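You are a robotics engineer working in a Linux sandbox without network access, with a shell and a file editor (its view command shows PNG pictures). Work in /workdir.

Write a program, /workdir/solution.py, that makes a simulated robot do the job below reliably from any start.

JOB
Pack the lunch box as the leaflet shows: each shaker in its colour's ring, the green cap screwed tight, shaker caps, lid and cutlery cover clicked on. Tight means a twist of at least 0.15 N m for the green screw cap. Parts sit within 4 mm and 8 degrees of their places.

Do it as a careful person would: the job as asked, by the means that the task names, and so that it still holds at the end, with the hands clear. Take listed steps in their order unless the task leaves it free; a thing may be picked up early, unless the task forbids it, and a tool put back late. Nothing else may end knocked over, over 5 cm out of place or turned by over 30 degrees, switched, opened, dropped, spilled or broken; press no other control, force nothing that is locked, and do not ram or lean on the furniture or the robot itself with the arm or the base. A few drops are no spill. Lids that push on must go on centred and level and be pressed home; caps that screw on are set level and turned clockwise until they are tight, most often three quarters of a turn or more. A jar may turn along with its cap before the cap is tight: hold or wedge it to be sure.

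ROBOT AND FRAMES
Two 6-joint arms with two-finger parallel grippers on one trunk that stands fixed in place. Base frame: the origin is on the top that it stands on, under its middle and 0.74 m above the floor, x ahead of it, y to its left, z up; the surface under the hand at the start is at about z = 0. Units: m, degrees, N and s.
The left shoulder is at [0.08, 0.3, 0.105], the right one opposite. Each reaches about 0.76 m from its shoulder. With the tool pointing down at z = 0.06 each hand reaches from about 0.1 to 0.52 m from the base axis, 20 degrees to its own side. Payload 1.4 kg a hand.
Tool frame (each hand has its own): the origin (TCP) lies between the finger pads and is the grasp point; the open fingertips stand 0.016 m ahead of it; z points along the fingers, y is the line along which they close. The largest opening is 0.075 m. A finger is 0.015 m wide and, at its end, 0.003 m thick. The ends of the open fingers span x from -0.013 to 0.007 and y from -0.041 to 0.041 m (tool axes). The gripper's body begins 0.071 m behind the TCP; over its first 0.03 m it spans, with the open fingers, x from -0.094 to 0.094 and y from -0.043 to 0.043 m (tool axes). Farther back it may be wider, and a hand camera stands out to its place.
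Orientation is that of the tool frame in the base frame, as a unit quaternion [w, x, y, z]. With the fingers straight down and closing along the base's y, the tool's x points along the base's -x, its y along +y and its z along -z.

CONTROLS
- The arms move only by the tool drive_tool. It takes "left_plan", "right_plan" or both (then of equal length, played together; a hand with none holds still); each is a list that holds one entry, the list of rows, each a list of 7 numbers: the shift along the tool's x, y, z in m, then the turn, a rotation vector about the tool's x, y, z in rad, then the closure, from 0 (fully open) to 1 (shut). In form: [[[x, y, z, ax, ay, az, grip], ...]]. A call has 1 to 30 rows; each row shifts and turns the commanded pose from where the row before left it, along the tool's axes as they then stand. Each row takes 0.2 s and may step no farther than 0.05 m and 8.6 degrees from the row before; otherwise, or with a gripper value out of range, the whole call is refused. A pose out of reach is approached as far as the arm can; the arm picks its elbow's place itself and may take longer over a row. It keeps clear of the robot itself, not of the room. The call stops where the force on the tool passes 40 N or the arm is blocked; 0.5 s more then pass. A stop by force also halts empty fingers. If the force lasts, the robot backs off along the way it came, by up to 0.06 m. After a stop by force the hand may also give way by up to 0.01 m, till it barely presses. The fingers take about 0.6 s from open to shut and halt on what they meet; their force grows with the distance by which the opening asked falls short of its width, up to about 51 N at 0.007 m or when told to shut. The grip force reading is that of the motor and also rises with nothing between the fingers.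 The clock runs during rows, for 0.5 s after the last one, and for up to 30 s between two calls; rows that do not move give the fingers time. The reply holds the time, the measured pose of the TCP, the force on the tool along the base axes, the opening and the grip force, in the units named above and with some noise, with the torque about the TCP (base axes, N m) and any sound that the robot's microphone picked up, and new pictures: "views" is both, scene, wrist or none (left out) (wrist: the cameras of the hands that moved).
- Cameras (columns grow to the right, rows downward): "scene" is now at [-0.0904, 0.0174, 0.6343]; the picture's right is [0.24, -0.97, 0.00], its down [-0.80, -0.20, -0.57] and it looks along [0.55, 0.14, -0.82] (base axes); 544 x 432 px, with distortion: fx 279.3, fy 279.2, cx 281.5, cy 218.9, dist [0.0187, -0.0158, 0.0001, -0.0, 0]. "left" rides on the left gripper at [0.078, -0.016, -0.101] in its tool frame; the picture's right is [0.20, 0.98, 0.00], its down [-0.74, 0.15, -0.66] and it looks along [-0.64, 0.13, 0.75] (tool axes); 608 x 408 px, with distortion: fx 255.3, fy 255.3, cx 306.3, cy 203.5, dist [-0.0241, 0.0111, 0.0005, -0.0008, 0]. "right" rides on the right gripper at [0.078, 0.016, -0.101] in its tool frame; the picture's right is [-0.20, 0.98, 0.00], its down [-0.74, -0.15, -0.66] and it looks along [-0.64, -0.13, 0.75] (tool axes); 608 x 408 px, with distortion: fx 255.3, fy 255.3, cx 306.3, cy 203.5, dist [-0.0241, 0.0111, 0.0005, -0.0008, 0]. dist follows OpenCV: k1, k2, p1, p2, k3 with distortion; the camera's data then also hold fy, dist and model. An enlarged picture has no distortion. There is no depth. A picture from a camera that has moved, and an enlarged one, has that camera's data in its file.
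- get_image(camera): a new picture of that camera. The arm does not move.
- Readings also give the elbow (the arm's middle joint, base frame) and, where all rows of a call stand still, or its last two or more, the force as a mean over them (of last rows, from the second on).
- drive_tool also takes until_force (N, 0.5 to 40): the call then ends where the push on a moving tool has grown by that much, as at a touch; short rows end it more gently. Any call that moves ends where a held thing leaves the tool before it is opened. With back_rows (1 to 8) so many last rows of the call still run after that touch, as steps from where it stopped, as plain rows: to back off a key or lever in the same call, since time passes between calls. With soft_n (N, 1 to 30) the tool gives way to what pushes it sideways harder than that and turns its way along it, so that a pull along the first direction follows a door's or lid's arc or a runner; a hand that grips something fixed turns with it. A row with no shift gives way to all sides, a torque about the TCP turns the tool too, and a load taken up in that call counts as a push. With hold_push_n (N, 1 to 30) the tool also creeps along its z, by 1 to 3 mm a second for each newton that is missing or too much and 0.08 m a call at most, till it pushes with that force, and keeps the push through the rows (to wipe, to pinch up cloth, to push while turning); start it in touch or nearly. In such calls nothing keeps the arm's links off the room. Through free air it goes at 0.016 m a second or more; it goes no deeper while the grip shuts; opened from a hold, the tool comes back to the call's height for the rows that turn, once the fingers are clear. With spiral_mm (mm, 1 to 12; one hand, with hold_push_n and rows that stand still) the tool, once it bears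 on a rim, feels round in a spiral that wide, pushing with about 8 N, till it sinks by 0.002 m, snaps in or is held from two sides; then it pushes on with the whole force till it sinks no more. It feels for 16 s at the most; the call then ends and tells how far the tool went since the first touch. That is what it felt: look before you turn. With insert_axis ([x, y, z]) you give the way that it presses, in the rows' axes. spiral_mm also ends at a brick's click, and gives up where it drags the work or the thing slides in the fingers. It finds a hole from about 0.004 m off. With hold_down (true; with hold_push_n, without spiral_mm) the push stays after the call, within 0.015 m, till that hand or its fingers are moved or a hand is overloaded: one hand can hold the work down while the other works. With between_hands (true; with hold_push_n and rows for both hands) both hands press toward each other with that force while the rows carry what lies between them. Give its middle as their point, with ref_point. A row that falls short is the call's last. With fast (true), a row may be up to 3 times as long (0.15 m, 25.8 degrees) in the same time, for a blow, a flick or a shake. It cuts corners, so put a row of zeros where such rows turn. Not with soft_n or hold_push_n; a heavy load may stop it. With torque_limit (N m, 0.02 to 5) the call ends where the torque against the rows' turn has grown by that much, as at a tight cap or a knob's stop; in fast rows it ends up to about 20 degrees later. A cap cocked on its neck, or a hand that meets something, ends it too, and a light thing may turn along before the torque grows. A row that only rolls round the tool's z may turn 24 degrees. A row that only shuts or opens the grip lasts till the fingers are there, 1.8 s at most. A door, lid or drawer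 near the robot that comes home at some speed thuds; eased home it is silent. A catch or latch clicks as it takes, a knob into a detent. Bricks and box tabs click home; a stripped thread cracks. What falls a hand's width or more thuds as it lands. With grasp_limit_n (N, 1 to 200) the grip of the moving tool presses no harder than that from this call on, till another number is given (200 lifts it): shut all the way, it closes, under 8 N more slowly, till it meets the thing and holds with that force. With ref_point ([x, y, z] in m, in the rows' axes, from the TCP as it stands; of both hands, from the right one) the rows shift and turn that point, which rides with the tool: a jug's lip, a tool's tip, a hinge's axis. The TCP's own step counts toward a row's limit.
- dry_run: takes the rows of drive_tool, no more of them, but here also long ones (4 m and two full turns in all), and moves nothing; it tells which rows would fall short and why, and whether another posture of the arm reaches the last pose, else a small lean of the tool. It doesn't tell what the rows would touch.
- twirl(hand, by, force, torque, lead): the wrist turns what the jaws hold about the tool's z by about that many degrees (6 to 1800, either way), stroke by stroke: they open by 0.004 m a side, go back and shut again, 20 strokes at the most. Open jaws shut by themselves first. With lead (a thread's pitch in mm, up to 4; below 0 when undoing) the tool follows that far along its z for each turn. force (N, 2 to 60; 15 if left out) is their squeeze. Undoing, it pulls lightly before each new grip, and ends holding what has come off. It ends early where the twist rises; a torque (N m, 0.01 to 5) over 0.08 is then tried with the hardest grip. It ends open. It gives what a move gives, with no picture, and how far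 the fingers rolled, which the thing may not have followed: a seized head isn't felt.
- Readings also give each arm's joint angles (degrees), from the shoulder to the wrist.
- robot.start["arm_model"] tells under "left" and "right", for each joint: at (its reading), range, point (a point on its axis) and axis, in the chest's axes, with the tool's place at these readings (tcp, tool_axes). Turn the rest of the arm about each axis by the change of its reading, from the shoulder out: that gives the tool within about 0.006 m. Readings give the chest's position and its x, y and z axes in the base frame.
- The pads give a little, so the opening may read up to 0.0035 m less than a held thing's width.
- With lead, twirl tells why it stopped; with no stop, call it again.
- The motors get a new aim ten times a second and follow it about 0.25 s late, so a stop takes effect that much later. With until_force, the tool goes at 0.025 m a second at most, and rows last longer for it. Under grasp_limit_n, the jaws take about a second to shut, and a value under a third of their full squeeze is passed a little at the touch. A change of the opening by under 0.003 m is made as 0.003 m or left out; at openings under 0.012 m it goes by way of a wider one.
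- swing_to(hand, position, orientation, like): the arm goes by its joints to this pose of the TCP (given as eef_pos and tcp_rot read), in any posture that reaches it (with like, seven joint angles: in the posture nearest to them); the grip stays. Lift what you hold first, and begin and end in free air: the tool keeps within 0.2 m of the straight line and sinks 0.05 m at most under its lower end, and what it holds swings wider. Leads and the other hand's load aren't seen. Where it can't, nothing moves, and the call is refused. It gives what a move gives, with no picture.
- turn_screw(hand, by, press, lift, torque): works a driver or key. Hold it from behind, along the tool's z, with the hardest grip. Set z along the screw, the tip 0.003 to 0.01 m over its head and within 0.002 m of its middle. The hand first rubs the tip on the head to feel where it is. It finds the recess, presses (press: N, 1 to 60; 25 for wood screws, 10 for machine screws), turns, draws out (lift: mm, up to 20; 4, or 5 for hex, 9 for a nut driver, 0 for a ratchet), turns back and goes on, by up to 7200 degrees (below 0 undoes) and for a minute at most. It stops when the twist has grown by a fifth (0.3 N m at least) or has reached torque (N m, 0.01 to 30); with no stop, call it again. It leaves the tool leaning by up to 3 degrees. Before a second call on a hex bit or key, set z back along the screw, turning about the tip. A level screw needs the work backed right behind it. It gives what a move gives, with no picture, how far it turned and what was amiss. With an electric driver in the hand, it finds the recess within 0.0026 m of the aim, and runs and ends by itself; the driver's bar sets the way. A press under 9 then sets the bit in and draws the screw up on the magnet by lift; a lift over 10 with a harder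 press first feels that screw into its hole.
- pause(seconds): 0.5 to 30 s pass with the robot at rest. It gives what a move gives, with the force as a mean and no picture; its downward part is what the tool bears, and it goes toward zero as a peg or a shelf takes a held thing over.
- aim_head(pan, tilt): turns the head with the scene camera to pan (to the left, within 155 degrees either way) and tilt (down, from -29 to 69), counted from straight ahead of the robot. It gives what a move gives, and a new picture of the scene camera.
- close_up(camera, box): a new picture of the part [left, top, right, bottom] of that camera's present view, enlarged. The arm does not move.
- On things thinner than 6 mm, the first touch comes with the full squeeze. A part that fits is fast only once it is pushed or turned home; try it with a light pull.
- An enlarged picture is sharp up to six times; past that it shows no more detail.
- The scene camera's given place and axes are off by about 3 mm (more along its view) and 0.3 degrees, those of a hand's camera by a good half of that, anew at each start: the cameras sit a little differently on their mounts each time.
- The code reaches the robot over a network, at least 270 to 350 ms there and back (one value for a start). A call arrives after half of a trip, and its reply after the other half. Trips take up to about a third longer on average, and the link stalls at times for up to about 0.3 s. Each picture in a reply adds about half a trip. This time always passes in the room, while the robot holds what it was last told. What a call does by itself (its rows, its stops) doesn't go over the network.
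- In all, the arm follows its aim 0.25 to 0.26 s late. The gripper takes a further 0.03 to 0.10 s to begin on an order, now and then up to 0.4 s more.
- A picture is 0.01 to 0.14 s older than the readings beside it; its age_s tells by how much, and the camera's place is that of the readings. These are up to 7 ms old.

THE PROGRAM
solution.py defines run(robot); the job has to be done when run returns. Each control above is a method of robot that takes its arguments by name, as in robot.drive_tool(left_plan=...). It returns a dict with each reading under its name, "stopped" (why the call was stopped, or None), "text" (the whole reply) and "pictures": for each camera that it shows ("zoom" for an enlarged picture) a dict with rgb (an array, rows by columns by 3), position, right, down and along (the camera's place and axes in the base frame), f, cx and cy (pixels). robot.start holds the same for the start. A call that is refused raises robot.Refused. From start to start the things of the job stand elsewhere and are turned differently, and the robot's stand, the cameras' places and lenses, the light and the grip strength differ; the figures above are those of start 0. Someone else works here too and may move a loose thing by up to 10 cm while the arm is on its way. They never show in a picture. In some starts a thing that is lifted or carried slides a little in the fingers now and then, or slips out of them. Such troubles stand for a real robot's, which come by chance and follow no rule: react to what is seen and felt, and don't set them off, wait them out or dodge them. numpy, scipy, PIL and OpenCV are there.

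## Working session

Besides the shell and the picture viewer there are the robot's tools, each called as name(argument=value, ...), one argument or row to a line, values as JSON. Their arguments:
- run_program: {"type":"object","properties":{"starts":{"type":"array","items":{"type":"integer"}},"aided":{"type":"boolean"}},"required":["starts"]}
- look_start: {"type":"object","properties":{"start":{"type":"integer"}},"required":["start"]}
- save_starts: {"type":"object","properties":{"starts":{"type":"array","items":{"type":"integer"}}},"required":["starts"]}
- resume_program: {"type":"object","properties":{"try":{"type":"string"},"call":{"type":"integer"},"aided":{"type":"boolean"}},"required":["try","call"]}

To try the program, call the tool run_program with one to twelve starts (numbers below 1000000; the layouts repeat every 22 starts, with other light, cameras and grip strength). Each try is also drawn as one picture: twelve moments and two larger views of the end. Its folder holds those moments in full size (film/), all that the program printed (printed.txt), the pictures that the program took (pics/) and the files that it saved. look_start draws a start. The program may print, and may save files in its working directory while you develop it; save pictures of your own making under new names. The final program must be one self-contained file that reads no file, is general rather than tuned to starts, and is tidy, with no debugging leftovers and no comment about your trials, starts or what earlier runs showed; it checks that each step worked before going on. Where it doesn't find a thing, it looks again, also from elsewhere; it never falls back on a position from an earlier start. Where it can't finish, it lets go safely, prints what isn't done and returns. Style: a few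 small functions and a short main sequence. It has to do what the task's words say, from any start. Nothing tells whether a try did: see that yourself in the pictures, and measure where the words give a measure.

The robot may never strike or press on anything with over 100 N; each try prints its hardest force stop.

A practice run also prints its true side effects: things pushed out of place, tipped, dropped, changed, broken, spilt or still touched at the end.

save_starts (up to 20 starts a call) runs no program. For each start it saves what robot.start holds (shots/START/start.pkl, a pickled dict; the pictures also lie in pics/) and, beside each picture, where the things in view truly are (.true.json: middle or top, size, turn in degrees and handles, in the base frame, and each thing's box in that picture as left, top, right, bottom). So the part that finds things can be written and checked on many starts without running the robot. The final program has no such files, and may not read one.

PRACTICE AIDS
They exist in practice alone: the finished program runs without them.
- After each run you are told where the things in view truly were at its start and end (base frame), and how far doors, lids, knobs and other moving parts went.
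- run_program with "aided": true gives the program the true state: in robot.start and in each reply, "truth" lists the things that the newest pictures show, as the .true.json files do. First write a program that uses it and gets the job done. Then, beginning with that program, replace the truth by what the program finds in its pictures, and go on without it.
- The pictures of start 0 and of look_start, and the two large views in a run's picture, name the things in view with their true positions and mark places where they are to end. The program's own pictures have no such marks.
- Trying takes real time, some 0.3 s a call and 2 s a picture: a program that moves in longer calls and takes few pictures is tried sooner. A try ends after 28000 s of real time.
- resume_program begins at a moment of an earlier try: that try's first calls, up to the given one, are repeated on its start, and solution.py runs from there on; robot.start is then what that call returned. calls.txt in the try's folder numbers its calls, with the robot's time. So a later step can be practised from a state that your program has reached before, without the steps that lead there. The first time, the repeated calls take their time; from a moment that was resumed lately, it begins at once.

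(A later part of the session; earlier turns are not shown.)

```bash
cd /workdir; cat src/j_calibrate.py src/k_plan.py src/m_job.py
```

```text
# ---------------------------------------------------------------- calibrating the arms

def in_sight(view, part, within=420):
    """Whether a view shows a part's middle from near by."""
    way = part.pose[:3, 3] + (0, 0, part.kind.height / 2) - view.eye
    hidden = cast(view.screens, view.eye, way[None] / norm(way))[0][0] < norm(way)
    return norm(way) < within and view.inside(view.pixels(view.eye + way), 15) and not hidden


def viewpoints(scene, arm, landmarks, count):
    """Some tool poses, as unlike as can be, that are well clear of everything and have many landmarks in sight."""
    chance = np.random.default_rng(0)
    places = np.array([part.pose[:3, 3] for part in landmarks])
    worth = np.array([3 if part.kind.radius > 60 else 1 for part in landmarks])
    points, margins = hand_points(arm.hand, WIDEST)
    found = []
    for joints in chance.uniform((-80, -10, 25, 35, 65, -100), (110, 70, 135, 85, 115, 100), (3000, 6)):
        tool = arm.tool(joints)
        local = carried(inv(tool @ arm.mount), places)
        seen = (abs(local[:, :2]) < local[:, 2:] * (1.0, 0.65)).all(1) & (norm(local, axis=1) < 380)
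        if 95 < tool[2, 3] < 170 and lean(tool @ DOWN) < 40 and scene.beyond(tool[:3, 3]) < 30 and seen.sum() > 1 and crowding(joints, WIDEST) > 25:
            found.append((seen @ worth, joints, tool))
    gaps = room(scene, [tool for _, _, tool in found], points, margins + 20)
    found = [item for item, gap in zip(found, gaps) if gap > 19]
    chosen = [max(found, key=lambda item: item[0])]
    while len(chosen) < count:
        chosen.append(max(found, key=lambda item: min(item[0], 5) * min(norm((item[1] - other[1]) / (2, 1, 1.5, 1.5, 1, 3)) for other in chosen)))
    return [tool for _, _, tool in sorted(chosen, key=lambda item: item[1][0])]


def marks(view, part, at):
    """The points of a part that its fit pins down in a view, and their pixels: the middle, or the ends of a big one."""
    points = part.kind.solids[0].middle[None]
    if part.kind.radius > 60:
        points = Outline(view, part.kind.solids, at, most=100).points
        points = points[np.unique((points[:, :2] @ [[1, 1, -1, -1], [1, -1, 1, -1]]).argmax(0))] if len(points) else points
    return [(view, part, point, pixel) for point, pixel in zip(points, view.pixels(carried(at, points)))]


def adjust(arm, sightings):
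    """Finds the arm's errors and the landmarks' places that best explain the sightings. Gives the typical miss."""
    views, parts = (list(dict.fromkeys(item[k] for item in sightings)) for k in (0, 1))
    of_view, of_part = ([among.index(item[k]) for item in sightings] for k, among in enumerate((views, parts)))
    points = np.array([part.pose[:3, :3] @ point for _, part, point, _ in sightings])
    places = np.array([part.pose[:3, 3] for part in parts])
    slopes = np.array([(pixel - view.centre) / view.focal for view, _, _, pixel in sightings])
    spread = np.r_[ERROR_SPREAD, np.ravel([(part.doubt, part.doubt, 3 if part.kind.soft else 0.2, 2) for part in parts])]

    @lru_cache
    def cameras(errors):
        return inv([arm.camera(view.joints, np.array(errors)) for view in views])[of_view]

    def misses(scaled):
        errors, moves = np.split(scaled * spread, [len(ERROR_SPREAD)])
        moves = moves.reshape(-1, 4)
        turned = Rotation.from_euler('z', moves[of_part, 3], degrees=True).apply(points)
        placed = np.c_[turned + (places + moves[:, :3])[of_part], np.ones(len(points))]
        local = np.einsum('nij,nj->ni', cameras(tuple(USUAL_ERRORS + errors)), placed)
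        return np.r_[(local[:, :2] / local[:, 2:3] - slopes).ravel() / 0.0025, scaled]

    scaled = np.zeros(len(spread))
    for tolerance in (12, 2):
        scaled = least_squares(misses, scaled, loss='cauchy', f_scale=tolerance, max_nfev=15).x
    errors, moves = np.split(scaled * spread, [len(ERROR_SPREAD)])
    arm.errors = USUAL_ERRORS + errors
    for view in views:
        arm.place(view)
    return {part: shift(*move[:3]) @ part.pose @ turn(z=move[3]) for part, move in zip(parts, moves.reshape(-1, 4))}, np.median(abs(misses(scaled)[:2 * len(points)]))


def find_fingers(arm, views):
    """Finds where the camera sits on the hand, from the open fingertips in its pictures."""
    views = [copy(view) for view in views]
    for view in views:
        view.pose, view.screens = arm.stated_mount, []
    fit = Fit(views, FINGERTIPS, np.eye(4), (2, 2, 2.5, 0, 0, 0), 5, most=300)
    print(arm.hand, 'fingers', round(fit.score, 2), twist(fit.pose)[:3].round(1))
    arm.mount = inv(fit.pose) @ arm.stated_mount


def calibrate(scene, arm):
    """Looks at the things from many sides, and finds the errors of the arm that make all the pictures agree."""
    landmarks = [part for part in scene.parts.values() if part.known and part.kind.holds and 'divider' not in part.name]
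    views = []
    for tool in viewpoints(scene, arm, landmarks, 12):
        with suppress(Trouble):
            travel(scene, arm, tool)
            views.append(arm.look())
    find_fingers(arm, views[::2])
    pairs = [(view, part) for view in map(arm.place, views) for part in landmarks if in_sight(view, part)]
    found = [(view, part, pick_out(scene, part, [view], part.pose[:2, 3], 45)) for view, part in pairs]
    poses, miss = adjust(arm, [mark for view, part, at in found if at is not None for mark in marks(view, part, at)])
    for span in (6, 2.5):
        sightings = []
        for view, part in pairs:
            loose = (span, span, span, 1, 1, 1) if part.kind.radius > 60 else (span, span, 1, 0, 0, 2)
            fit = Fit([view], part.kind.solids, poses.get(part, part.pose), loose, span, scene.bodies(part), most=250)
            if fit.score > 0.55:
                sightings += marks(view, part, fit.pose)
        poses, miss = adjust(arm, sightings)
        print(arm.hand, len(sightings), round(miss, 2), arm.errors.round(2))
    for part, at in poses.items():
        part.put(at)
        part.doubt = 1.5
# ---------------------------------------------------------------- choosing how to hold things

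# `grasp` is the tool's pose in the thing's frame. It leans by `tilt` along the jaws and by `sway` across them.
Hold = namedtuple('Hold', 'arm grasp width gape tilt sway')
STROKE = 30


def holds(scene, part, sways=None):
    """The ways to hold a part, each with its cost. A ball takes any lean, anything else is set askew by a sway."""
    (low, high), ball = part.kind.pads, part.kind is TOMATO
    for tilt, sway in product((0, 12, -12, 24, -24, 35, -35, 45, -45, -55), sways or ((0, 13, -13) if ball else (0,))):
        axes = turn(y=-tilt) @ DOWN
        x, _, z = carried(axes, PAD).T
        pad = pose((0, 0, (low + high) / 2), (sway, 0, 0)) @ shift(-x[z - z.min() < high - low].mean(), 0, (low - high) / 2 - z.min())
        for (angle, along, across, width), arm in product(part.kind.holds, scene.arms):
            cost = (tilt / 15) ** 2 + (sway / (15 if ball else 7)) ** 2 + 5 * part.failures.count((arm.hand, tilt))
            gape = width + 5 + (0 if ball else abs(sway) / 2)
            yield cost, Hold(arm, turn(z=angle) @ shift(along, across) @ pad @ axes, width, gape, tilt, sway)


def headroom(scene, part, at):
    """How far a part has to rise from a pose to be clear over all that is near."""
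    near = [other for other in scene.parts.values() if other is not part and other.known and other.kind is not LEAFLET
            and apart(other.pose, at) < other.kind.radius + part.kind.radius + 20]
    return max([other.pose[2, 3] + other.kind.height + 10 - at[2, 3] for other in near] + [part.kind.height - part.kind.pads[0] + 18, 30])


def stance(scene, part, at, hold):
    """Of the tool poses for a hold on a part at a pose, the best: its cost and the pose."""
    rise = headroom(scene, part, at)
    strokes = (-STROKE, STROKE) if part.kind is GREEN_CAP and at[2, 3] > 20 else ()
    options = []
    for spin in np.arange(0, 360, part.kind.period or 15):
        tool = at @ turn(z=spin) @ hold.grasp
        if ease(hold.arm, tool, hold.gape) > 1:
            tools = [shift(z=up) @ tool for up in (0, 8, 20, rise)] + [at @ turn(z=spin + by) @ hold.grasp for by in strokes]
            spare = min(ease(hold.arm, each, hold.gape) for each in (tool, *tools[3:]))
            if spare > 1:
                options.append((max(2 - spare / 5, 0) ** 2 + (hold.arm.solve(tool)[5] / 150) ** 2, tools))
    if not options:
        return np.inf, None
    costs, tools = (np.array(column) for column in zip(*options))
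    gaps = room(scene, np.concatenate(tools), *hand_points(hold.arm.hand, hold.gape), part).reshape(len(tools), -1).min(1)
    costs += np.maximum(8 - gaps, 0) ** 2 / 6 + np.maximum(1.5 - gaps, 0) ** 2 * 5
    return costs.min(), tools[costs.argmin(), 0]


def rated(scene, part, at, options):
    """Pairs of cost and hold, with the cost of a stance at a pose added; the best first."""
    options = [(cost + stance(scene, part, at, hold)[0], hold) for cost, hold in options]
    return sorted((option for option in options if option[0] < 100), key=lambda option: option[0])


def free_spots(scene, part):
    """The poses on the table where a part would lie well clear of all others."""
    spots = np.array([pose((x, y, 0), (0, 0, angle)) for x in range(100, 520, 20) for y in range(-460, 720, 20)
                      for angle in np.arange(0, part.kind.period or 1, 30)])
    outline = part.kind.hem[:len(part.kind.hem) // 2]
    spots = spots[[scene.beyond(carried(spot, outline)).max() < 20 for spot in spots]]
    points = np.concatenate([outline * (share, share, 0) + (0, 0, 13) for share in (1, 0.65, 0.25)])
    gaps = [room(scene, batch, points, np.full(len(points), 16), part) for batch in np.array_split(spots, len(spots) // 100)]
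    return spots[np.concatenate(gaps) > 0]


def stretch(arm, points, least, most):
    """How far some points lie nearer to an arm or farther from it than is handy."""
    distance = norm(points[..., :2] - foot(arm.hand)[:2], axis=-1)
    return np.maximum(least - distance, 0) + np.maximum(distance - most, 0)


def plan(scene, part, target):
    """How to take a part to a target: the hold, and the spot where it first has to be put down for another, if any."""
    takes, gives = (rated(scene, part, at, holds(scene, part)) for at in (level(part.pose), target))
    if not gives:
        raise Trouble(f'no hand can get at the place of the {part.name}')
    best = [(cost, hold, None) for cost, hold in rated(scene, part, target, takes)[:1]] or [(np.inf, None, None)]
    if not takes and not part.kind.thin and part.kind is not COVER:
        takes = rated(scene, part, level(part.pose), holds(scene, part, (14, -14, 26, -26)))
    if not takes:
        return None, None
    if best[0][0] > takes[0][0] + gives[0][0] + 8 and not part.kind.thin:
        spots = free_spots(scene, part)
        awkward = sum(stretch(each[0][1].arm, spots[:, :3, 3], 250, 370) for each in (takes, gives))
        for spot in spots[np.argsort(awkward + 0.05 * norm(spots[:, :2, 3] - target[:2, 3], axis=1))[:60:4]]:
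            first, second = (rated(scene, part, spot, each[:4]) for each in (takes, gives))
            if first and second:
                best.append((first[0][0] + second[0][0] + 8, first[0][1], spot))
    cost, hold, spot = min(best, key=lambda option: option[0])
    print('plan', part.name, round(cost, 1), hold and (hold.arm.hand, hold.tilt + hold.sway / 100), None if spot is None else twist(spot)[[0, 1, 5]].round(), round(takes[0][0], 1), round(gives[0][0], 1))
    if hold is None:
        raise Trouble(f'there is no way to bring the {part.name} to its place')
    return hold, spot
# ---------------------------------------------------------------- the job

# What goes where, in the leaflet's order: the part, its base, its pose on the base, and how it is made fast.
Step = namedtuple('Step', 'part base offset finish')
STEPS = [
    Step('long divider', 'box', shift(z=FLOOR), seat),
    Step('short divider', 'box', pose((0, 0, FLOOR), (0, 0, 90)), seat),
    Step('frittata 1', 'box', shift(-81.5, -ROW, FLOOR), rest),
    Step('frittata 2', 'box', shift(-30.5, -ROW, FLOOR), rest),
    Step('ice pack', 'box', shift(-55.75, ROW, FLOOR), rest),
    *(Step(f'tomato {k + 1}', 'box', shift(x, -ROW, FLOOR), rest) for k, x in enumerate(SEATS_X)),
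    Step('pepper shaker', 'box', shift(PEPPER_X, ROW, FLOOR), seat),
    Step('salt shaker', 'box', shift(SALT_X, ROW, FLOOR), seat),
    Step('pot', 'box', shift(POT_X, ROW, FLOOR), seat),
    Step('black cap', 'pepper shaker', shift(z=36), click),
    Step('white cap', 'salt shaker', shift(z=36), click),
    Step('green cap', 'pot', shift(z=34), screw),
    Step('lid', 'box', shift(z=34), click),
    Step('spoon', 'lid', shift(0, 13.3, 25), rest),
    Step('fork', 'lid', shift(0, -13.3, 25), rest),
    Step('cover', 'lid', shift(z=32.5), click),
]


def get_ready(scene):
    """Finds the things, and measures the arms' errors on them."""
    for arm in scene.arms:
        stow(scene, arm, PARKED)
    survey(scene, scene.parts.values())
    scene.stake_out()
    scene['box'].period = 180
    for arm in scene.arms:
        calibrate(scene, arm)
    with suppress(Trouble):
        seek(scene, scene.loose())


def inspect(scene, base):
    """Looks from the head whether all that has been put in a base is still in its place."""
    for arm in scene.arms:
        stow(scene, arm, PARKED)
    view, = head_view(scene, heading(base.pose[:, 3] - HEAD), lambda whole: [whole.crop(base.hem)])
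    before, base.doubt = base.pose, 5
    if locate(scene, base, view) > 15:
        before, base.doubt = base.pose, 7
    try:
        for step in STEPS:
            if step.base == base.name and step.part in scene.done:
                verify(scene, step, view)
    finally:
        base.put(before)


def pack(scene, step):
    """Takes one part to its place, by way of the table if it needs another hold."""
    part, base = scene[step.part], scene[step.base]
    if part.kind in (LID, COVER):
        inspect(scene, base)
    elif base.kind is BOX:
        make_room(scene, np.array([each.offset[:3, 3] for each in STEPS if each.base == 'box' and each.part not in scene.done]))
    for _ in range(5):
        hold, spot = plan(scene, part, base.pose @ step.offset)
        if hold is None or part.kind is COVER and hold.tilt > 40 and part.failures:
            draw_near(scene, part)
            continue
        fetch(scene, part, hold)
        if spot is None:
            break
        set_down(scene, part, spot)
    else:
        raise Trouble(f'the {part.name} needs too many holds')
    insert(scene, part, step)
    let_go(scene, part, base)
    part.put(part.like(base.pose @ step.offset), base)
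    scene.done.add(part.name)
    if part.kind is LID:
        part.put(base.pose @ step.offset)
        base.put(base.pose, part)
    elif step.finish in (rest, seat):
        view = look_at(scene, hold.arm, part, hold.arm.tool(hold.arm.goal))
        locate(scene, base, view)
        verify(scene, step, view)


def work(scene):
    """Does the steps in their order, each again after trouble, till all are done or one has failed too often."""
    troubles = []
    while (step := next((step for step in STEPS if step.part not in scene.done), None)) and troubles.count(step.part) < 7:
        print('---', step.part, '#', scene.robot.n)
        try:
            free_hands(scene)
            seek(scene, [scene[step.base].root, scene[step.part]])
            pack(scene, step)
            scene.robot.mark(scene, step)
        except Trouble as trouble:
            print('TROUBLE', trouble)
            troubles.append(step.part)


def finish(scene):
    """Empties the hands, takes them clear, and tells what is left."""
    for _ in range(3):
        try:
            free_hands(scene)
            for arm in scene.arms:
                stow(scene, arm)
            break
        except Trouble as trouble:
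            print(trouble)
    left = [step.part for step in STEPS if step.part not in scene.done]
    print('Not done: ' + ', '.join(left) if left else 'The lunch box is packed.')


def run(robot):
    scene = Scene(robot)
    get_ready(scene)
    work(scene)
    finish(scene)
```

```bash
cd /workdir; cat src/l_moves.py
```

```text
# ---------------------------------------------------------------- keeping track of things

def refit(scene, part, view, loose, span, pivot=None):
    return Fit([view], part.kind.solids, part.pose, loose, span, scene.bodies(part), pivot, 1500 if part.kind.radius > 70 else 500)


def freedom(part, sideways):
    """How far a part that lies by itself may be from where it is thought to be."""
    height = 10 if part.adrift else 2.5 if part.kind.soft else 1.2
    tilt = 0 if not part.kind.period else 4 if part.adrift or part.kind is FRITTATA else 0.3
    return sideways, sideways, height, tilt, tilt, 3 if part.kind.period else 0


def locate(scene, part, view):
    """Finds a part in a picture, where it was or else round about, and first what it rides on. Gives how far it was off."""
    expected, root, last = part.pose, part.root, part.root.pose
    fit = refit(scene, root, view, freedom(root, 2 * root.doubt), 2 + 2 * root.doubt)
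    if fit.score < 0.65 and (at := pick_out(scene, root, [view], root.pose[:2, 3], 140)) is not None:
        print('  search', root.name, round(fit.score, 2), fit.count, twist(inv(root.pose) @ at).round(1))
        root.put(at)
        fit = max(fit, refit(scene, root, view, freedom(root, 3), 4), key=lambda each: each.score)
    if fit.score < (0.48 if apart(fit.pose, last) < 8 else 0.62):
        print('  lost', root.name, round(fit.score, 2), fit.count)
        root.put(last)
        root.lose()
        raise Trouble(f'the {root.name} is not where it was')
    root.put(fit.pose)
    root.doubt = 1.5
    print('  locate', root.name, round(fit.score, 2), fit.count, twist(inv(expected) @ part.pose).round(1))
    if part is not root:
        part.put(refit(scene, part, view, (0.5, 0.5, 0.3, 0, 0, 0), 2).pose, part.carrier)
    return norm((part.pose - expected)[:3, 3])


def keep_up(scene, view):
    """Follows the loose things in a picture that someone has moved."""
    for part in scene.loose():
        if part.known and not part.kind.thin and in_sight(view, part, 300):
            fit = refit(scene, part, view, freedom(part, 2 * part.doubt), 2 + 2 * part.doubt)
            if fit.score < 0.35 and fit.count > 25 and (at := pick_out(scene, part, [view], part.pose[:2, 3], 120)) is not None:
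                print('  moved', part.name, round(fit.score, 2), twist(inv(part.pose) @ at).round(1))
                part.put(at)
                part.doubt = 3


def check_hold(scene, part):
    """Finds how a part lies in the fingers."""
    arm, kind = part.carrier, part.kind
    view = arm.look(part.hem if kind.radius < 70 else None)
    tilts = (1, 2, 1) if kind.height > 20 or kind.period else (0, 0, 0)
    loose = (0.5, 0.6, 1.5, 0.3, 4, 0.3) if kind.thin else (2.5, 0.8, 0, 0, 0, 0) if kind is TOMATO else (2.5, 0.8, 2.5, *tilts)
    fit = refit(scene, part, view, loose, 5, arm.pose)
    if fit.score < 0.7:
        fit = max(fit, refit(scene, part, view, np.multiply(loose, (3, 1, 3, 1, 4, 1)), 12, arm.pose), key=lambda each: each.score)
    scene.robot.keep(view, part, fit)
    print('  in hand', part.name, round(fit.score, 2), fit.count, twist(inv(arm.pose) @ fit.pose @ inv(part.offset)).round(1))
    part.put(fit.pose, arm)


def blur(scene, arm, part, tool):
    """How loosely a picture taken with the tool at this pose would pin a part down."""
    view, held = copy(arm.frame), held_by(scene, arm)
    view.pose = tool @ arm.mount
    view.screens = hand_bodies(tool, arm.opening) + ([(held.kind.solids, tool @ held.offset)] if held else [])
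    outline = Outline(view, part.kind.solids[:1], part.pose, most=150)
    if outline.coloured.sum() < 15:
        return np.inf
    slope = outline.misses(part.pose)[1][outline.coloured]
    doubt = np.diag(inv(slope.T @ slope * min(20 / len(slope), 0.5) + np.diag([0.1, 0.1, 1, 5, 5, 1])))
    return np.sqrt(doubt[0] + doubt[1] + doubt[5] * np.radians(part.kind.radius) ** 2 * bool(part.kind.period))


def look_at(scene, arm, part, above):
    """A picture of a part from a pose over it, or from the best pose near by if that one shows it badly."""
    best, middle = (blur(scene, arm, part, above), above), level(above)
    print('  blur', part.name, round(best[0], 2))
    if best[0] > (1 if part.kind.thin else 1.7):
        attitudes = [inv(middle) @ above] + [turn(x=180)] * (not held_by(scene, arm))
        tools = [middle @ turn(z=spin) @ shift(*aside) @ attitude for attitude in attitudes for spin in (0, 40, -40, 80, -80)
                 for aside in product((0, -50, 60, 150), (0, 70, -70, 150, -150), (15, 70))]
        gaps = room(scene, tools, *outfit(scene, arm), held_by(scene, arm))
        options = [(blur(scene, arm, part, tool) + norm(twist(inv(above) @ tool)) / 500, tool)
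                   for tool, gap in zip(tools, gaps) if gap > 10 and ease(arm, tool, arm.gape) > 3]
        best = min([best, *options], key=lambda option: option[0])
        print('  side view', round(best[0], 2), twist(inv(middle) @ best[1] @ inv(above) @ middle).round())
    travel(scene, arm, best[1])
    view = arm.look()
    keep_up(scene, view)
    return view


def seek(scene, parts):
    """Finds those of some parts that are missing: from the head, with the arms in two postures, then from the hands."""
    def missing():
        return [part for part in parts if not part.known]

    for posture in (PARKED, TUCKED):
        if missing():
            for arm in scene.arms:
                stow(scene, arm, posture)
            survey(scene, missing())
    for arm in scene.arms:
        for tool in viewpoints(scene, arm, [part for part in scene.parts.values() if part.known], 10) if missing() else ():
            if missing():
                travel(scene, arm, tool)
                view = arm.look()
                for part in missing():
                    if (at := pick_out(scene, part, [view], view.eye[:2], 400)) is not None:
                        part.put(at)
    if missing():
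        raise Trouble('not found: ' + ', '.join(part.name for part in missing()))


# ---------------------------------------------------------------- picking up and putting down

def poise(scene, part, at, hold):
    """The tool's pose for a hold on a part at a pose, and the pose clear above that."""
    cost, tool = stance(scene, part, at, hold)
    if cost > 130:
        raise Trouble(f'the {hold.arm.hand} hand cannot get there with the {part.name}')
    return tool, shift(z=headroom(scene, part, at)) @ tool


def widest(scene, part, hold, tool):
    """The opening that leaves the fingers most play between a part and what is round it."""
    def play(opening):
        gap = room(scene, [tool, shift(z=12) @ tool], *hand_points(hold.arm.hand, opening), part).min()
        return min(gap + 1, (opening - hold.width) / 2) + 0.03 * opening

    return max(np.minimum(hold.gape + np.arange(0, 13, 2), WIDEST), key=play)


def approach(scene, part, hold):
    """Brings the open hand over a part, following it if it has been moved. Gives the tool's pose for the grip."""
    arm, off = hold.arm, np.inf
    for _ in range(6):
        tool, above = poise(scene, part, level(part.pose), hold)
        if off > 15:
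            arm.closure = 1 - min(hold.gape + 25, WIDEST) / WIDEST
            off = locate(scene, part, look_at(scene, arm, part, above))
            continue
        arm.closure = 1 - widest(scene, part, hold, tool) / WIDEST
        travel(scene, arm, above, 1.5)
        if part.kind.thin or blur(scene, arm, part, arm.pose) > 3:
            return tool
        before = level(part.pose)
        off = locate(scene, part, arm.look(part.hem if part.kind.radius < 70 else None))
        if off < 3:
            return level(part.pose) @ inv(before) @ tool
    raise Trouble(f'the {part.name} does not keep its place')


def take(scene, part, hold):
    """Takes hold of a part where it lies."""
    arm = hold.arm
    part.failures.append((arm.hand, hold.tilt))
    tool = approach(scene, part, hold)
    arm.settle(tool)
    arm.grip(0, part.kind.force)
    print('  grasp', part.name, twist(inv(tool) @ arm.pose).round(1), 'opening', round(arm.opening, 1), hold.width)
    if not -4.5 < arm.opening - hold.width < (6 if part.kind is FRITTATA else 2.5) + abs(hold.sway) / 2 or arm.opening < 1.2:
        arm.grip(hold.gape + 10)
        arm.slide(shift(z=headroom(scene, part, part.pose)) @ tool)
        raise Trouble(f'the fingers missed the {part.name}')
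    part.failures.pop()
    miss, part.origin = inv(arm.pose) @ tool, level(part.pose)
    part.carrier, part.offset, part.hold, part.adrift = arm, shift(miss[0, 3], 0, miss[2, 3]) @ inv(hold.grasp), hold, False


def fetch(scene, part, hold):
    """Picks a part up and lifts it clear."""
    take(scene, part, hold)
    hold.arm.slide(shift(z=headroom(scene, part, part.pose)) @ hold.arm.tool(hold.arm.goal))


def let_go(scene, part, carrier=None):
    """Opens the fingers a little and draws them up."""
    arm = part.carrier
    arm.relax()
    part.put(part.pose, carrier)
    arm.grip(part.hold.gape, part.kind.force)
    arm.slide(shift(z=headroom(scene, part, part.pose)) @ arm.tool(arm.goal))


def set_down(scene, part, spot):
    """Puts a held part down."""
    arm = part.carrier
    tool, above = poise(scene, part, spot, part.hold)
    travel(scene, arm, above, 0.8 if part.kind.thin else np.inf)
    if not part.hold.sway:
        check_hold(scene, part)
    tool = tool @ inv(part.hold.grasp) @ inv(part.offset)
    arm.settle(tool)
    let_go(scene, part)
    part.put(level(part.pose, spot[2, 3]))
    part.doubt = 3


def free_hands(scene):
    """After trouble: puts back what a hand still holds, and gives up as lost what it doesn't hold any more."""
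    for arm in scene.arms:
        if part := held_by(scene, arm):
            arm.grip(0, part.kind.force)
            if arm.opening > max(part.hold.width - 6, 1.2):
                set_down(scene, part, part.origin)
            else:
                part.lose(0)
                arm.grip(WIDEST)


def draw_near(scene, part):
    """Draws a part that no hand can take toward the nearer arm, with the shut fingertips pressing on a corner of its top."""
    arm = min(scene.arms, key=lambda each: norm(part.pose[:3, 3] - foot(each.hand)))
    top, options = part.kind.solids[0].points.max(0), []
    for corner in carried(part.pose, [np.maximum(top - (14, 12, 0), 0) * (i, j, 1) for i in (-1, 1) for j in (-1, 1)]):
        outward = heading(corner - foot(arm.hand))
        for tilt, roll, veer in product((25, 35, 45, 52, 58), (0, 90, -90), (0, 25, -25)):
            tool = pose(corner, (0, 0, outward)) @ turn(y=-tilt) @ DOWN @ pose((0, 0, -16), (0, 0, roll))
            pull = turn(z=outward + veer) @ shift(x=-110) @ turn(z=-outward - veer)
            tools = [shift(z=35) @ tool, shift(z=-4) @ tool, pull @ tool]
            if min(ease(arm, each, 0) for each in tools) > 2:
                gap = min(room(scene, tools, *hand_points(arm.hand, 0), part).min(),
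                          room(scene, [pull @ part.pose @ shift(z=12)], part.kind.hem * (1, 1, 0), np.full(len(part.kind.hem), 8), part)[0])
                options.append((tilt / 10 + abs(veer) / 20 + max(8 - gap, 0), tools[0], pull))
    if not options or part.kind.thin:
        raise Trouble(f'no hand can get at the {part.name}')
    _, above, pull = min(options, key=lambda option: option[0])
    before = level(part.pose)
    print('draw', _, arm.solve(above).round(), above[:3, 3].round(), pull[:2, 3].round())
    if locate(scene, part, look_at(scene, arm, part, above)) < 15:
        above = level(part.pose) @ inv(before) @ above
        arm.grip(0, 50)
        travel(scene, arm, above, 3)
        arm.slide(shift(z=-35) @ above, 4)
        arm.press(6)
        arm.slide(pull @ arm.tool(arm.goal), 6)
        arm.relax()
        arm.slide(shift(z=40) @ arm.tool(arm.goal))
        part.put(pull @ part.pose)
        part.failures.clear()
        locate(scene, part, look_at(scene, arm, part, arm.tool(arm.goal)))


def shove_plan(scene, cost):
    """A hold on the box and a pose to slide it to by that hold, where it costs clearly less than now; or None."""
    box = scene['box']
    inside = [part for part in scene.parts.values() if part.root is box]
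    start, takes = level(box.pose, 0), rated(scene, box, level(box.pose, 0), holds(scene, box))
    moves = np.array(list(product(range(-108, 109, 12), range(-108, 109, 12), range(-100, 101, 10))))
    moves = moves[norm(moves[:, :2], axis=1) < 115]
    costs = cost(np.array([start @ pose((x, y, 0), (0, 0, angle)) for x, y, angle in moves])) + 0.1 * norm(moves, axis=1)
    rim = np.concatenate([np.c_[BOX.solids[0].rim(80)[0], np.full(80, z)] for z in (5, 16)])
    least = min(room(scene, [start], rim, np.zeros(len(rim)), *inside)[0], 8) - 1
    for x, y, angle in moves[np.argsort(costs)[:(costs < 0.7 * cost(start[None])[0]).sum()]]:
        way = np.array([start @ pose((share * x, share * y, 0), (0, 0, share * angle)) for share in np.linspace(1, 0, 9)])
        if all(room(scene, part, rim, np.zeros(len(rim)), *inside).min() > gap for part, gap in ((way[:1], 12), (way, least))):
            for _, hold in takes[:8]:
                tools = way @ hold.grasp
                if min(ease(hold.arm, tool, hold.gape) for tool in [shift(z=35) @ tools[0], *tools]) > 2 and \
                        room(scene, tools, *hand_points(hold.arm.hand, hold.gape), *inside).min() > 5:
                    return hold, way[0]


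def make_room(scene, places):
    """Slides the box by its wall, if places in it lie too near an arm's foot or too far from both."""
    box = scene['box']

    def awkward(poses):
        points = places @ poses[:, :3, :3].transpose(0, 2, 1) + poses[:, None, :3, 3]
        return np.min([stretch(arm, points, 190, 400) for arm in scene.arms], 0).max(1)

    if awkward(box.pose[None])[0] > 28 and (found := shove_plan(scene, awkward)):
        (hold, end), start = found, box.pose
        print('room', twist(inv(start) @ end).round(), awkward(np.array([start, end])).round(), hold.arm.hand, hold.tilt)
        take(scene, box, hold)
        try:
            if apart(box.pose, start) < 10:
                way = twist(inv(level(box.pose)) @ level(end, box.pose[2, 3] + 0.5))
                hold.arm.follow([hold.arm.solve(level(box.pose) @ pose(share * way[:3], share * way[3:]) @ inv(box.offset))
                                 for share in np.linspace(0, 1, 40)[1:]])
        finally:
            let_go(scene, box)
        box.put(level(box.pose, 0))
        box.doubt = 3


# ---------------------------------------------------------------- fitting parts

def aim_at(scene, part, step):
    """Carries a part over its place and measures both. Gives the part's target, turned as suits the hand."""
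    arm, base = part.carrier, scene[step.base]
    for _ in range(3):
        tool, above = poise(scene, part, base.pose @ step.offset, part.hold)
        offset = inv(base.pose) @ tool @ inv(part.hold.grasp)
        view = look_at(scene, arm, base.root, above)
        check_hold(scene, part)
        if locate(scene, base, view) < 15:
            return base.pose @ offset
    raise Trouble(f'the {base.name} does not keep its place')


def way_in(kind):
    """The poses, from its target, that a part goes through. A divider dips one end in and draws the box home by it."""
    if not kind.thin:
        return [shift(z=6)]
    dip = np.degrees(5 / kind.radius)
    return [pose((x, 0, z), (0, share * dip, 0)) for x, z, share in ((-3, 48, 1), (-3, 38.5, 1), (4, 38.5, 1), (3, 30, 1), (1.5, 20, 0.3), (0, 6, 0))]


def rest(part, target):
    return part.pose[2, 3] - target[2, 3] < 5.5


def seat(part, target):
    part.carrier.press(5)
    return rest(part, target)


def click(part, target):
    """Presses a part home, harder and harder, till it snaps."""
    arm = part.carrier
    for force in (5, 12, 18, 24, 30, 35):
        if arm.snapped or force > 5 and part.pose[2, 3] - target[2, 3] > 7:
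            break
        try:
            arm.press(force)
        except Trouble:
            break
        print('  press', force, twist(inv(target) @ part.pose).round(1))
    return arm.snapped


def stroke(part, target, grasp, force):
    """Turns a held cap once under a push, and takes a new grip for the next turn. Gives the torque that it took."""
    arm, torque = part.carrier, 0
    with suppress(Trouble):
        arm.press(force)
        arm.slide(target @ turn(z=-STROKE) @ grasp, 4)
        torque = arm.torque
        print('  turn', force, arm.torque, round(twist(arm.pose @ inv(arm.tool(arm.goal)))[5], 2), twist(inv(target) @ part.pose).round(1), arm.robot.last[arm.hand + '_contact_force'])
    return torque


def screw(part, target):
    """Screws a cap on in short strokes, pressing so that its pot stays put, till the wrist feels that it is tight."""
    arm, torques = part.carrier, [0, 0]
    arm.press(5)
    if part.pose[2, 3] - target[2, 3] > 8:
        return False
    grasp = shift(z=1.5) @ inv(level(part.pose)) @ arm.pose
    for count in range(18):
        torques.append(stroke(part, target, grasp, 26 if torques[-1] > 0.12 or count > 11 else 14))
        if min(torques[-2:]) > 0.13 and torques[-1] > 0.28 or min(torques[-4:]) > 0.2:
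            return True
        arm.relax()
        arm.grip(part.hold.width + 7)
        arm.slide(target @ turn(z=STROKE) @ grasp, 8)
        arm.grip(0, part.kind.force)
    return False


def insert(scene, part, step):
    """Lowers a held part into its place and makes it fast. Tries a little beside it where it catches on a rim."""
    arm = part.carrier
    for nudge in ((0, 0), (0, 0), (2, 0), (-2, 0), (0, 2), (0, -2)):
        target = aim_at(scene, part, step) @ shift(*nudge)
        tools = [target @ offset @ inv(part.offset) for offset in (*way_in(part.kind), shift())]
        above = shift(z=max(target[2, 3] + headroom(scene, part, target) - (tools[0] @ part.offset)[2, 3], 0)) @ tools[0]
        travel(scene, arm, above, 0.8)
        arm.snapped = False
        for tool in tools[:-1]:
            arm.slide(tool, 3)
            print('    at', twist(inv(target) @ part.pose).round(1))
        arm.settle(tools[-1])
        print('  down', twist(inv(target) @ part.pose).round(1))
        if step.finish(part, target):
            return
        print('  caught', twist(inv(target) @ part.pose).round(1))
        arm.relax()
        arm.slide(above)
    part.failures.append((arm.hand, part.hold.tilt))
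    raise Trouble(f'the {part.name} does not go into its place')


def verify(scene, step, view):
    """Measures where a part that has been put in lies, and counts it as loose again if that isn't its place."""
    part, base = scene[step.part], scene[step.base]
    tilt = 0 if part.kind is TOMATO else 2
    fit = refit(scene, part, view, (2.5, 2.5, 1, tilt, tilt, 4 if part.kind.period else 0), 6)
    off = twist(inv(part.like(base.pose @ step.offset)) @ fit.pose)
    print('  verify', part.name, round(fit.score, 2), fit.count, off.round(1))
    if fit.count < 25:
        return
    if fit.score < 0.35 or norm(off[:3]) > 3.3 or norm(off[3:]) > 6.5:
        scene.done.discard(part.name)
        part.put(fit.pose)
        part.adrift, part.doubt = True, 5
        raise Trouble(f'the {part.name} does not sit right')
    if step.finish is rest:
        part.put(level(fit.pose), base)
```

```bash
cd /workdir; cat tmp/dry.py; cat dev/lib.py; (python3 tmp/dry.py 3 4 > tmp/d1.txt 2>&1 &  python3 tmp/dry.py 16 0 > tmp/d2.txt 2>&1; wait); cat tmp/d1.txt tmp/d2.txt
```

```text
"""dry.py N...: runs the job's logic on a layout with perfect arms and sight."""
import sys; sys.path.insert(0,'/workdir/dev')
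from lib import *
import lib,re
G=lib.__dict__
class Fake:
    n=0; last={'left_contact_force':0,'right_contact_force':0}
    def __init__(s,st): s.start=pickle.load(open('shots/%d/start.pkl'%st,'rb'))
    def mark(s,*a): pass
def layout(st):
    if os.path.exists('tmp/layout%d.pkl'%st): return pickle.load(open('tmp/layout%d.pkl'%st,'rb'))
    f=[f for f in sorted(glob.glob('runs/*_start%d/ck_calibrated.pkl'%st))][-1]
    return {n:p['offset'] for n,p in pickle.load(open(f,'rb'))['parts'].items() if p.get('found',True)}
def follow(s,path):
    s.robot.n+=1; s.aim=s.goal=s.joints=path[-1]
    if slack(np.array(path)).min()<-1.5: out.append('!range %s'%np.array(path)[slack(np.array(path)).argmin()].round())
    if min(crowding(j,s.gape) for j in path)<-8: out.append('!crowd %.0f'%min(crowding(j,s.gape) for j in path))
    s.snapped|=s.push>15; s.torque=.4
    if s.closure<1: s.opening=75*(1-s.closure)
def grip(s,opening,force=200):
    s.robot.n+=1; s.closure=1-opening/75; s.opening=opening or getattr(s,'wanted',0)
Arm.follow,Arm.grip=follow,grip
def look(s,points=None): s.robot.n+=1
Arm.look=look
_take=take
def take(scene,part,hold): hold.arm.wanted=hold.width; _take(scene,part,hold)
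G.update(take=take,locate=lambda *a:0,keep_up=lambda *a:0,check_hold=lambda *a:0,verify=lambda *a:0,inspect=lambda *a:0,seek=lambda *a:0)
def pr(*a):
    t=' '.join(map(str,a))
    if a[0]=='plan': out.append('| %s %.0f %s%s%s'%(a[1].replace(' divider','D').replace('frittata ','F').replace('tomato ','T').replace(' shaker',''),a[2],a[3] and a[3][0][0],a[3] and a[3][1],'' if a[4] is None else '*'))
    elif a[0]=='TROUBLE' or 'Not done' in t or a[0] in('room','draw'): out.append('!!'+t)
    elif 'blur' in t and V: out.append('b%s'%a[2])
    elif 'side view' in t and V: out.append('>%s'%a[1])
G['print']=pr
V='-v' in sys.argv
def make(st):
    scene=Scene(Fake(st))
    for n,o in layout(st).items():
        if o is not None: scene[n].put(o)
    for a in scene.arms: a.goal=a.joints=a.aim=TUCKED.copy()
    scene.stake_out()
    return scene
if __name__=='__main__':
  for st in [int(a) for a in sys.argv[1:] if a[0]!='-']:
    out=[]; scene=make(st); t=time.time()
    for s in STEPS:
        if not scene[s.part].known: out.append('?'+s.part); scene.done.add(s.part)
    b=scene['box'].pose
    while True:
        work(scene); left=[s for s in STEPS if s.part not in scene.done]
        if not left: break
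        s=left[0]; scene[s.part].put(scene[s.base].pose@s.offset,scene[s.base]); scene.done.add(s.part); out.append('FAILED')
    finish(scene)
    o=[x for k,x in enumerate(out) if x not in out[max(0,k-3):k] or x[0] in 'b>']
    print(st,twist(b)[[0,1,5]].round(),'%.0fs'%(time.time()-t),scene.robot.n,'calls',' '.join(o))
import glob,os
os.environ.setdefault('OMP_NUM_THREADS','1'); os.environ.setdefault('OPENBLAS_NUM_THREADS','1')
for _f in sorted(glob.glob('/workdir/src/*.py')): exec(compile(open(_f).read(),_f,'exec'))
import pickle,time,json
from mont import mont,plot
np.set_printoptions(precision=2,suppress=True,linewidth=170)
def draw(view,items,s=2,crop=None):
    im=cv2.resize(view.rgb,None,fx=s,fy=s,interpolation=cv2.INTER_CUBIC); allp=[]
    for k,(solids,at) in enumerate(items):
        o=Outline(view,solids,at,[it for j,it in enumerate(items) if j!=k],most=900)
        for p,c in zip(view.pixels(carried(at,o.points)),o.coloured):
            cv2.circle(im,(int((p[0]*s+(s-1)/2)*16),int((p[1]*s+(s-1)/2)*16)),14,(255,0,255) if c else (255,255,0),-1,cv2.LINE_AA,4); allp.append(p*s)
    if crop and allp:
        lo=np.maximum(np.min(allp,0)-crop,0).astype(int); hi=(np.max(allp,0)+crop).astype(int); im=im[lo[1]:hi[1],lo[0]:hi[0]]
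    return im
def truth_pose(t): return pose(np.r_[1000*np.array(t['centre'][:2]),1000*t['foot_top_z'][0]],(0,0,t['yaw']))
def reading(r,h):
    q=r[h+'_tcp_rot']; return pose(1000*np.array(r[h+'_eef_pos']),Rotation.from_quat([q[1],q[2],q[3],q[0]]).as_rotvec(degrees=True))
def load_pic(f):
    p=json.load(open(f[:-4]+'.json')); p['rgb']=cv2.imread(f)[:,:,::-1].copy(); return p
def ortho(views,z=10,x=(-150,750),y=(-650,1000),s=2):
    X,Y=np.meshgrid(np.arange(x[1],x[0],-s),np.arange(y[1],y[0],-s),indexing='ij'); P=np.stack([X,Y,np.full(X.shape,z)],-1)
    out=np.zeros(X.shape+(3,),np.uint8); best=np.zeros(X.shape)
    for v in views:
        uv=v.pixels(P); w=np.minimum(uv,v.size-uv).min(-1); im=cv2.remap(v.rgb,*np.float32(uv).transpose(2,0,1),cv2.INTER_LINEAR)
        m=w>best; out[m]=im[m]; best[m]=w[m]
    return out
3 [ 213.  467. -167.] 38s 406 calls !!room [-12. -24.   0.  -0.   0. -30.] [60.  0.] left 0 | longD 1 l12.0 | shortD 1 l12.0 | F1 4 l12.0 | F2 4 l0.0 | ice pack 4 l0.0 | T1 1 l0.0 | T2 1 l0.0 | T3 10 l-11.87* | T3 1 l0.0 | pepper 11 l35.0 | salt 0 l0.0 | pot 2 l0.0 | black cap 1 l0.0 | white cap 0 l0.0 | green cap 3 l-12.0 | lid 1 l0.0 | spoon 40 l34.86* | spoon 19 l0.0 | fork 25 l-12.0 | cover 9 l45.0
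4 [ 322. -128.  -89.] 29s 368 calls | longD 1 r0.0 | shortD 1 r0.0 | F1 4 r12.0 | F2 4 r0.0 | ice pack 4 r0.0 | T1 1 r0.0 | T2 4 r-12.0 | T3 1 r0.0 | pepper 2 r0.0 | salt 0 r0.0 | pot 2 r0.0 | black cap 2 r-12.0 | white cap 1 r-12.0 | green cap 1 r0.0 | lid 3 l24.0 | spoon 22 l24.0 | fork 22 l24.0 | cover 3 l24.0
16 [209. 519. -90.] 30s 298 calls ?pepper shaker ?salt shaker | longD 0 l0.0 | shortD 1 l0.0 | F1 4 l12.0 | F2 4 l0.0 | ice pack 4 l0.0 | T1 1 l0.0 | T2 4 l24.0 | T3 15 l0.0 | pot 2 l12.0 !!TROUBLE no hand can get at the place of the black cap FAILED !!TROUBLE no hand can get at the place of the white cap FAILED | green cap 4 l-12.0 | lid 3 l24.0 | spoon 22 l24.0 | fork 19 l12.0 !!draw 5.5422188081993875 [-60.  70.  29.  26.  93. -87.] [362. 942.  54.] [ -47. -100.] | cover 10 l45.0
0 [308. 248. -97.] 30s 352 calls ?frittata 2 | longD 1 l0.0 | shortD 1 l0.0 | F1 4 l0.0 | ice pack 11 l35.0 | T1 6 r24.0 | T2 7 r35.0 | T3 3 l0.0 | pepper 2 l0.0 | salt 0 l0.0 | pot 2 l0.0 | black cap 3 r24.0 | white cap 0 l0.0 | green cap 1 l0.0 | lid 0 l0.0 | spoon 19 l0.0 | fork 18 l0.0 | cover 9 l45.0
```

```bash
cd /workdir; sed -i 's/cap=800/cap=1400/' dev/harness.py; cat dev/brief.py dev/sh.sh; rm -rf tmp/src_023; cp -r src tmp/src_023; df -h . | tail -1
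```

```text
"""brief.py RUN [pattern]: one compact line a start; steps with nothing matching are shown by name only."""
import sys,re,glob
pat=sys.argv[2] if len(sys.argv)>2 else r'TROUBLE|search|^#(?!\d+ heard: snap)|caught|Error|moved|room|draw|Not done|packed'
for d in sorted(glob.glob('/workdir/runs/%s*'%sys.argv[1])):
    print('=====',d.split('/')[-1],end=' '); head=''; name=''
    for l in open(d+'/log.txt'):
        l=re.sub(r'\s+',' ',l.strip()).replace('[ ','[').replace(' ]',']').replace('. ',' ').replace('.]',']').replace("'",'').replace('array','')
        if l.startswith('---'): name=l[4:l.index('#')].strip(); head='\n '+l[4:]+':'
        elif l.startswith('survey'): print(l[:400],end='')
        elif re.search(pat,l): print(head,(l.replace(' '+name,'') if name else l)[:150],end=';'); head=''
    print()
L () 
{ 
    awk "/--- $2/{c++} c>=1" runs/$1/log.txt | sed 's/  */ /g' | grep -v "blur\| at \[" | head -${3:-40} | cut -c1-160
}
/dev/vda        252G  3.6G   78G   5% /
```

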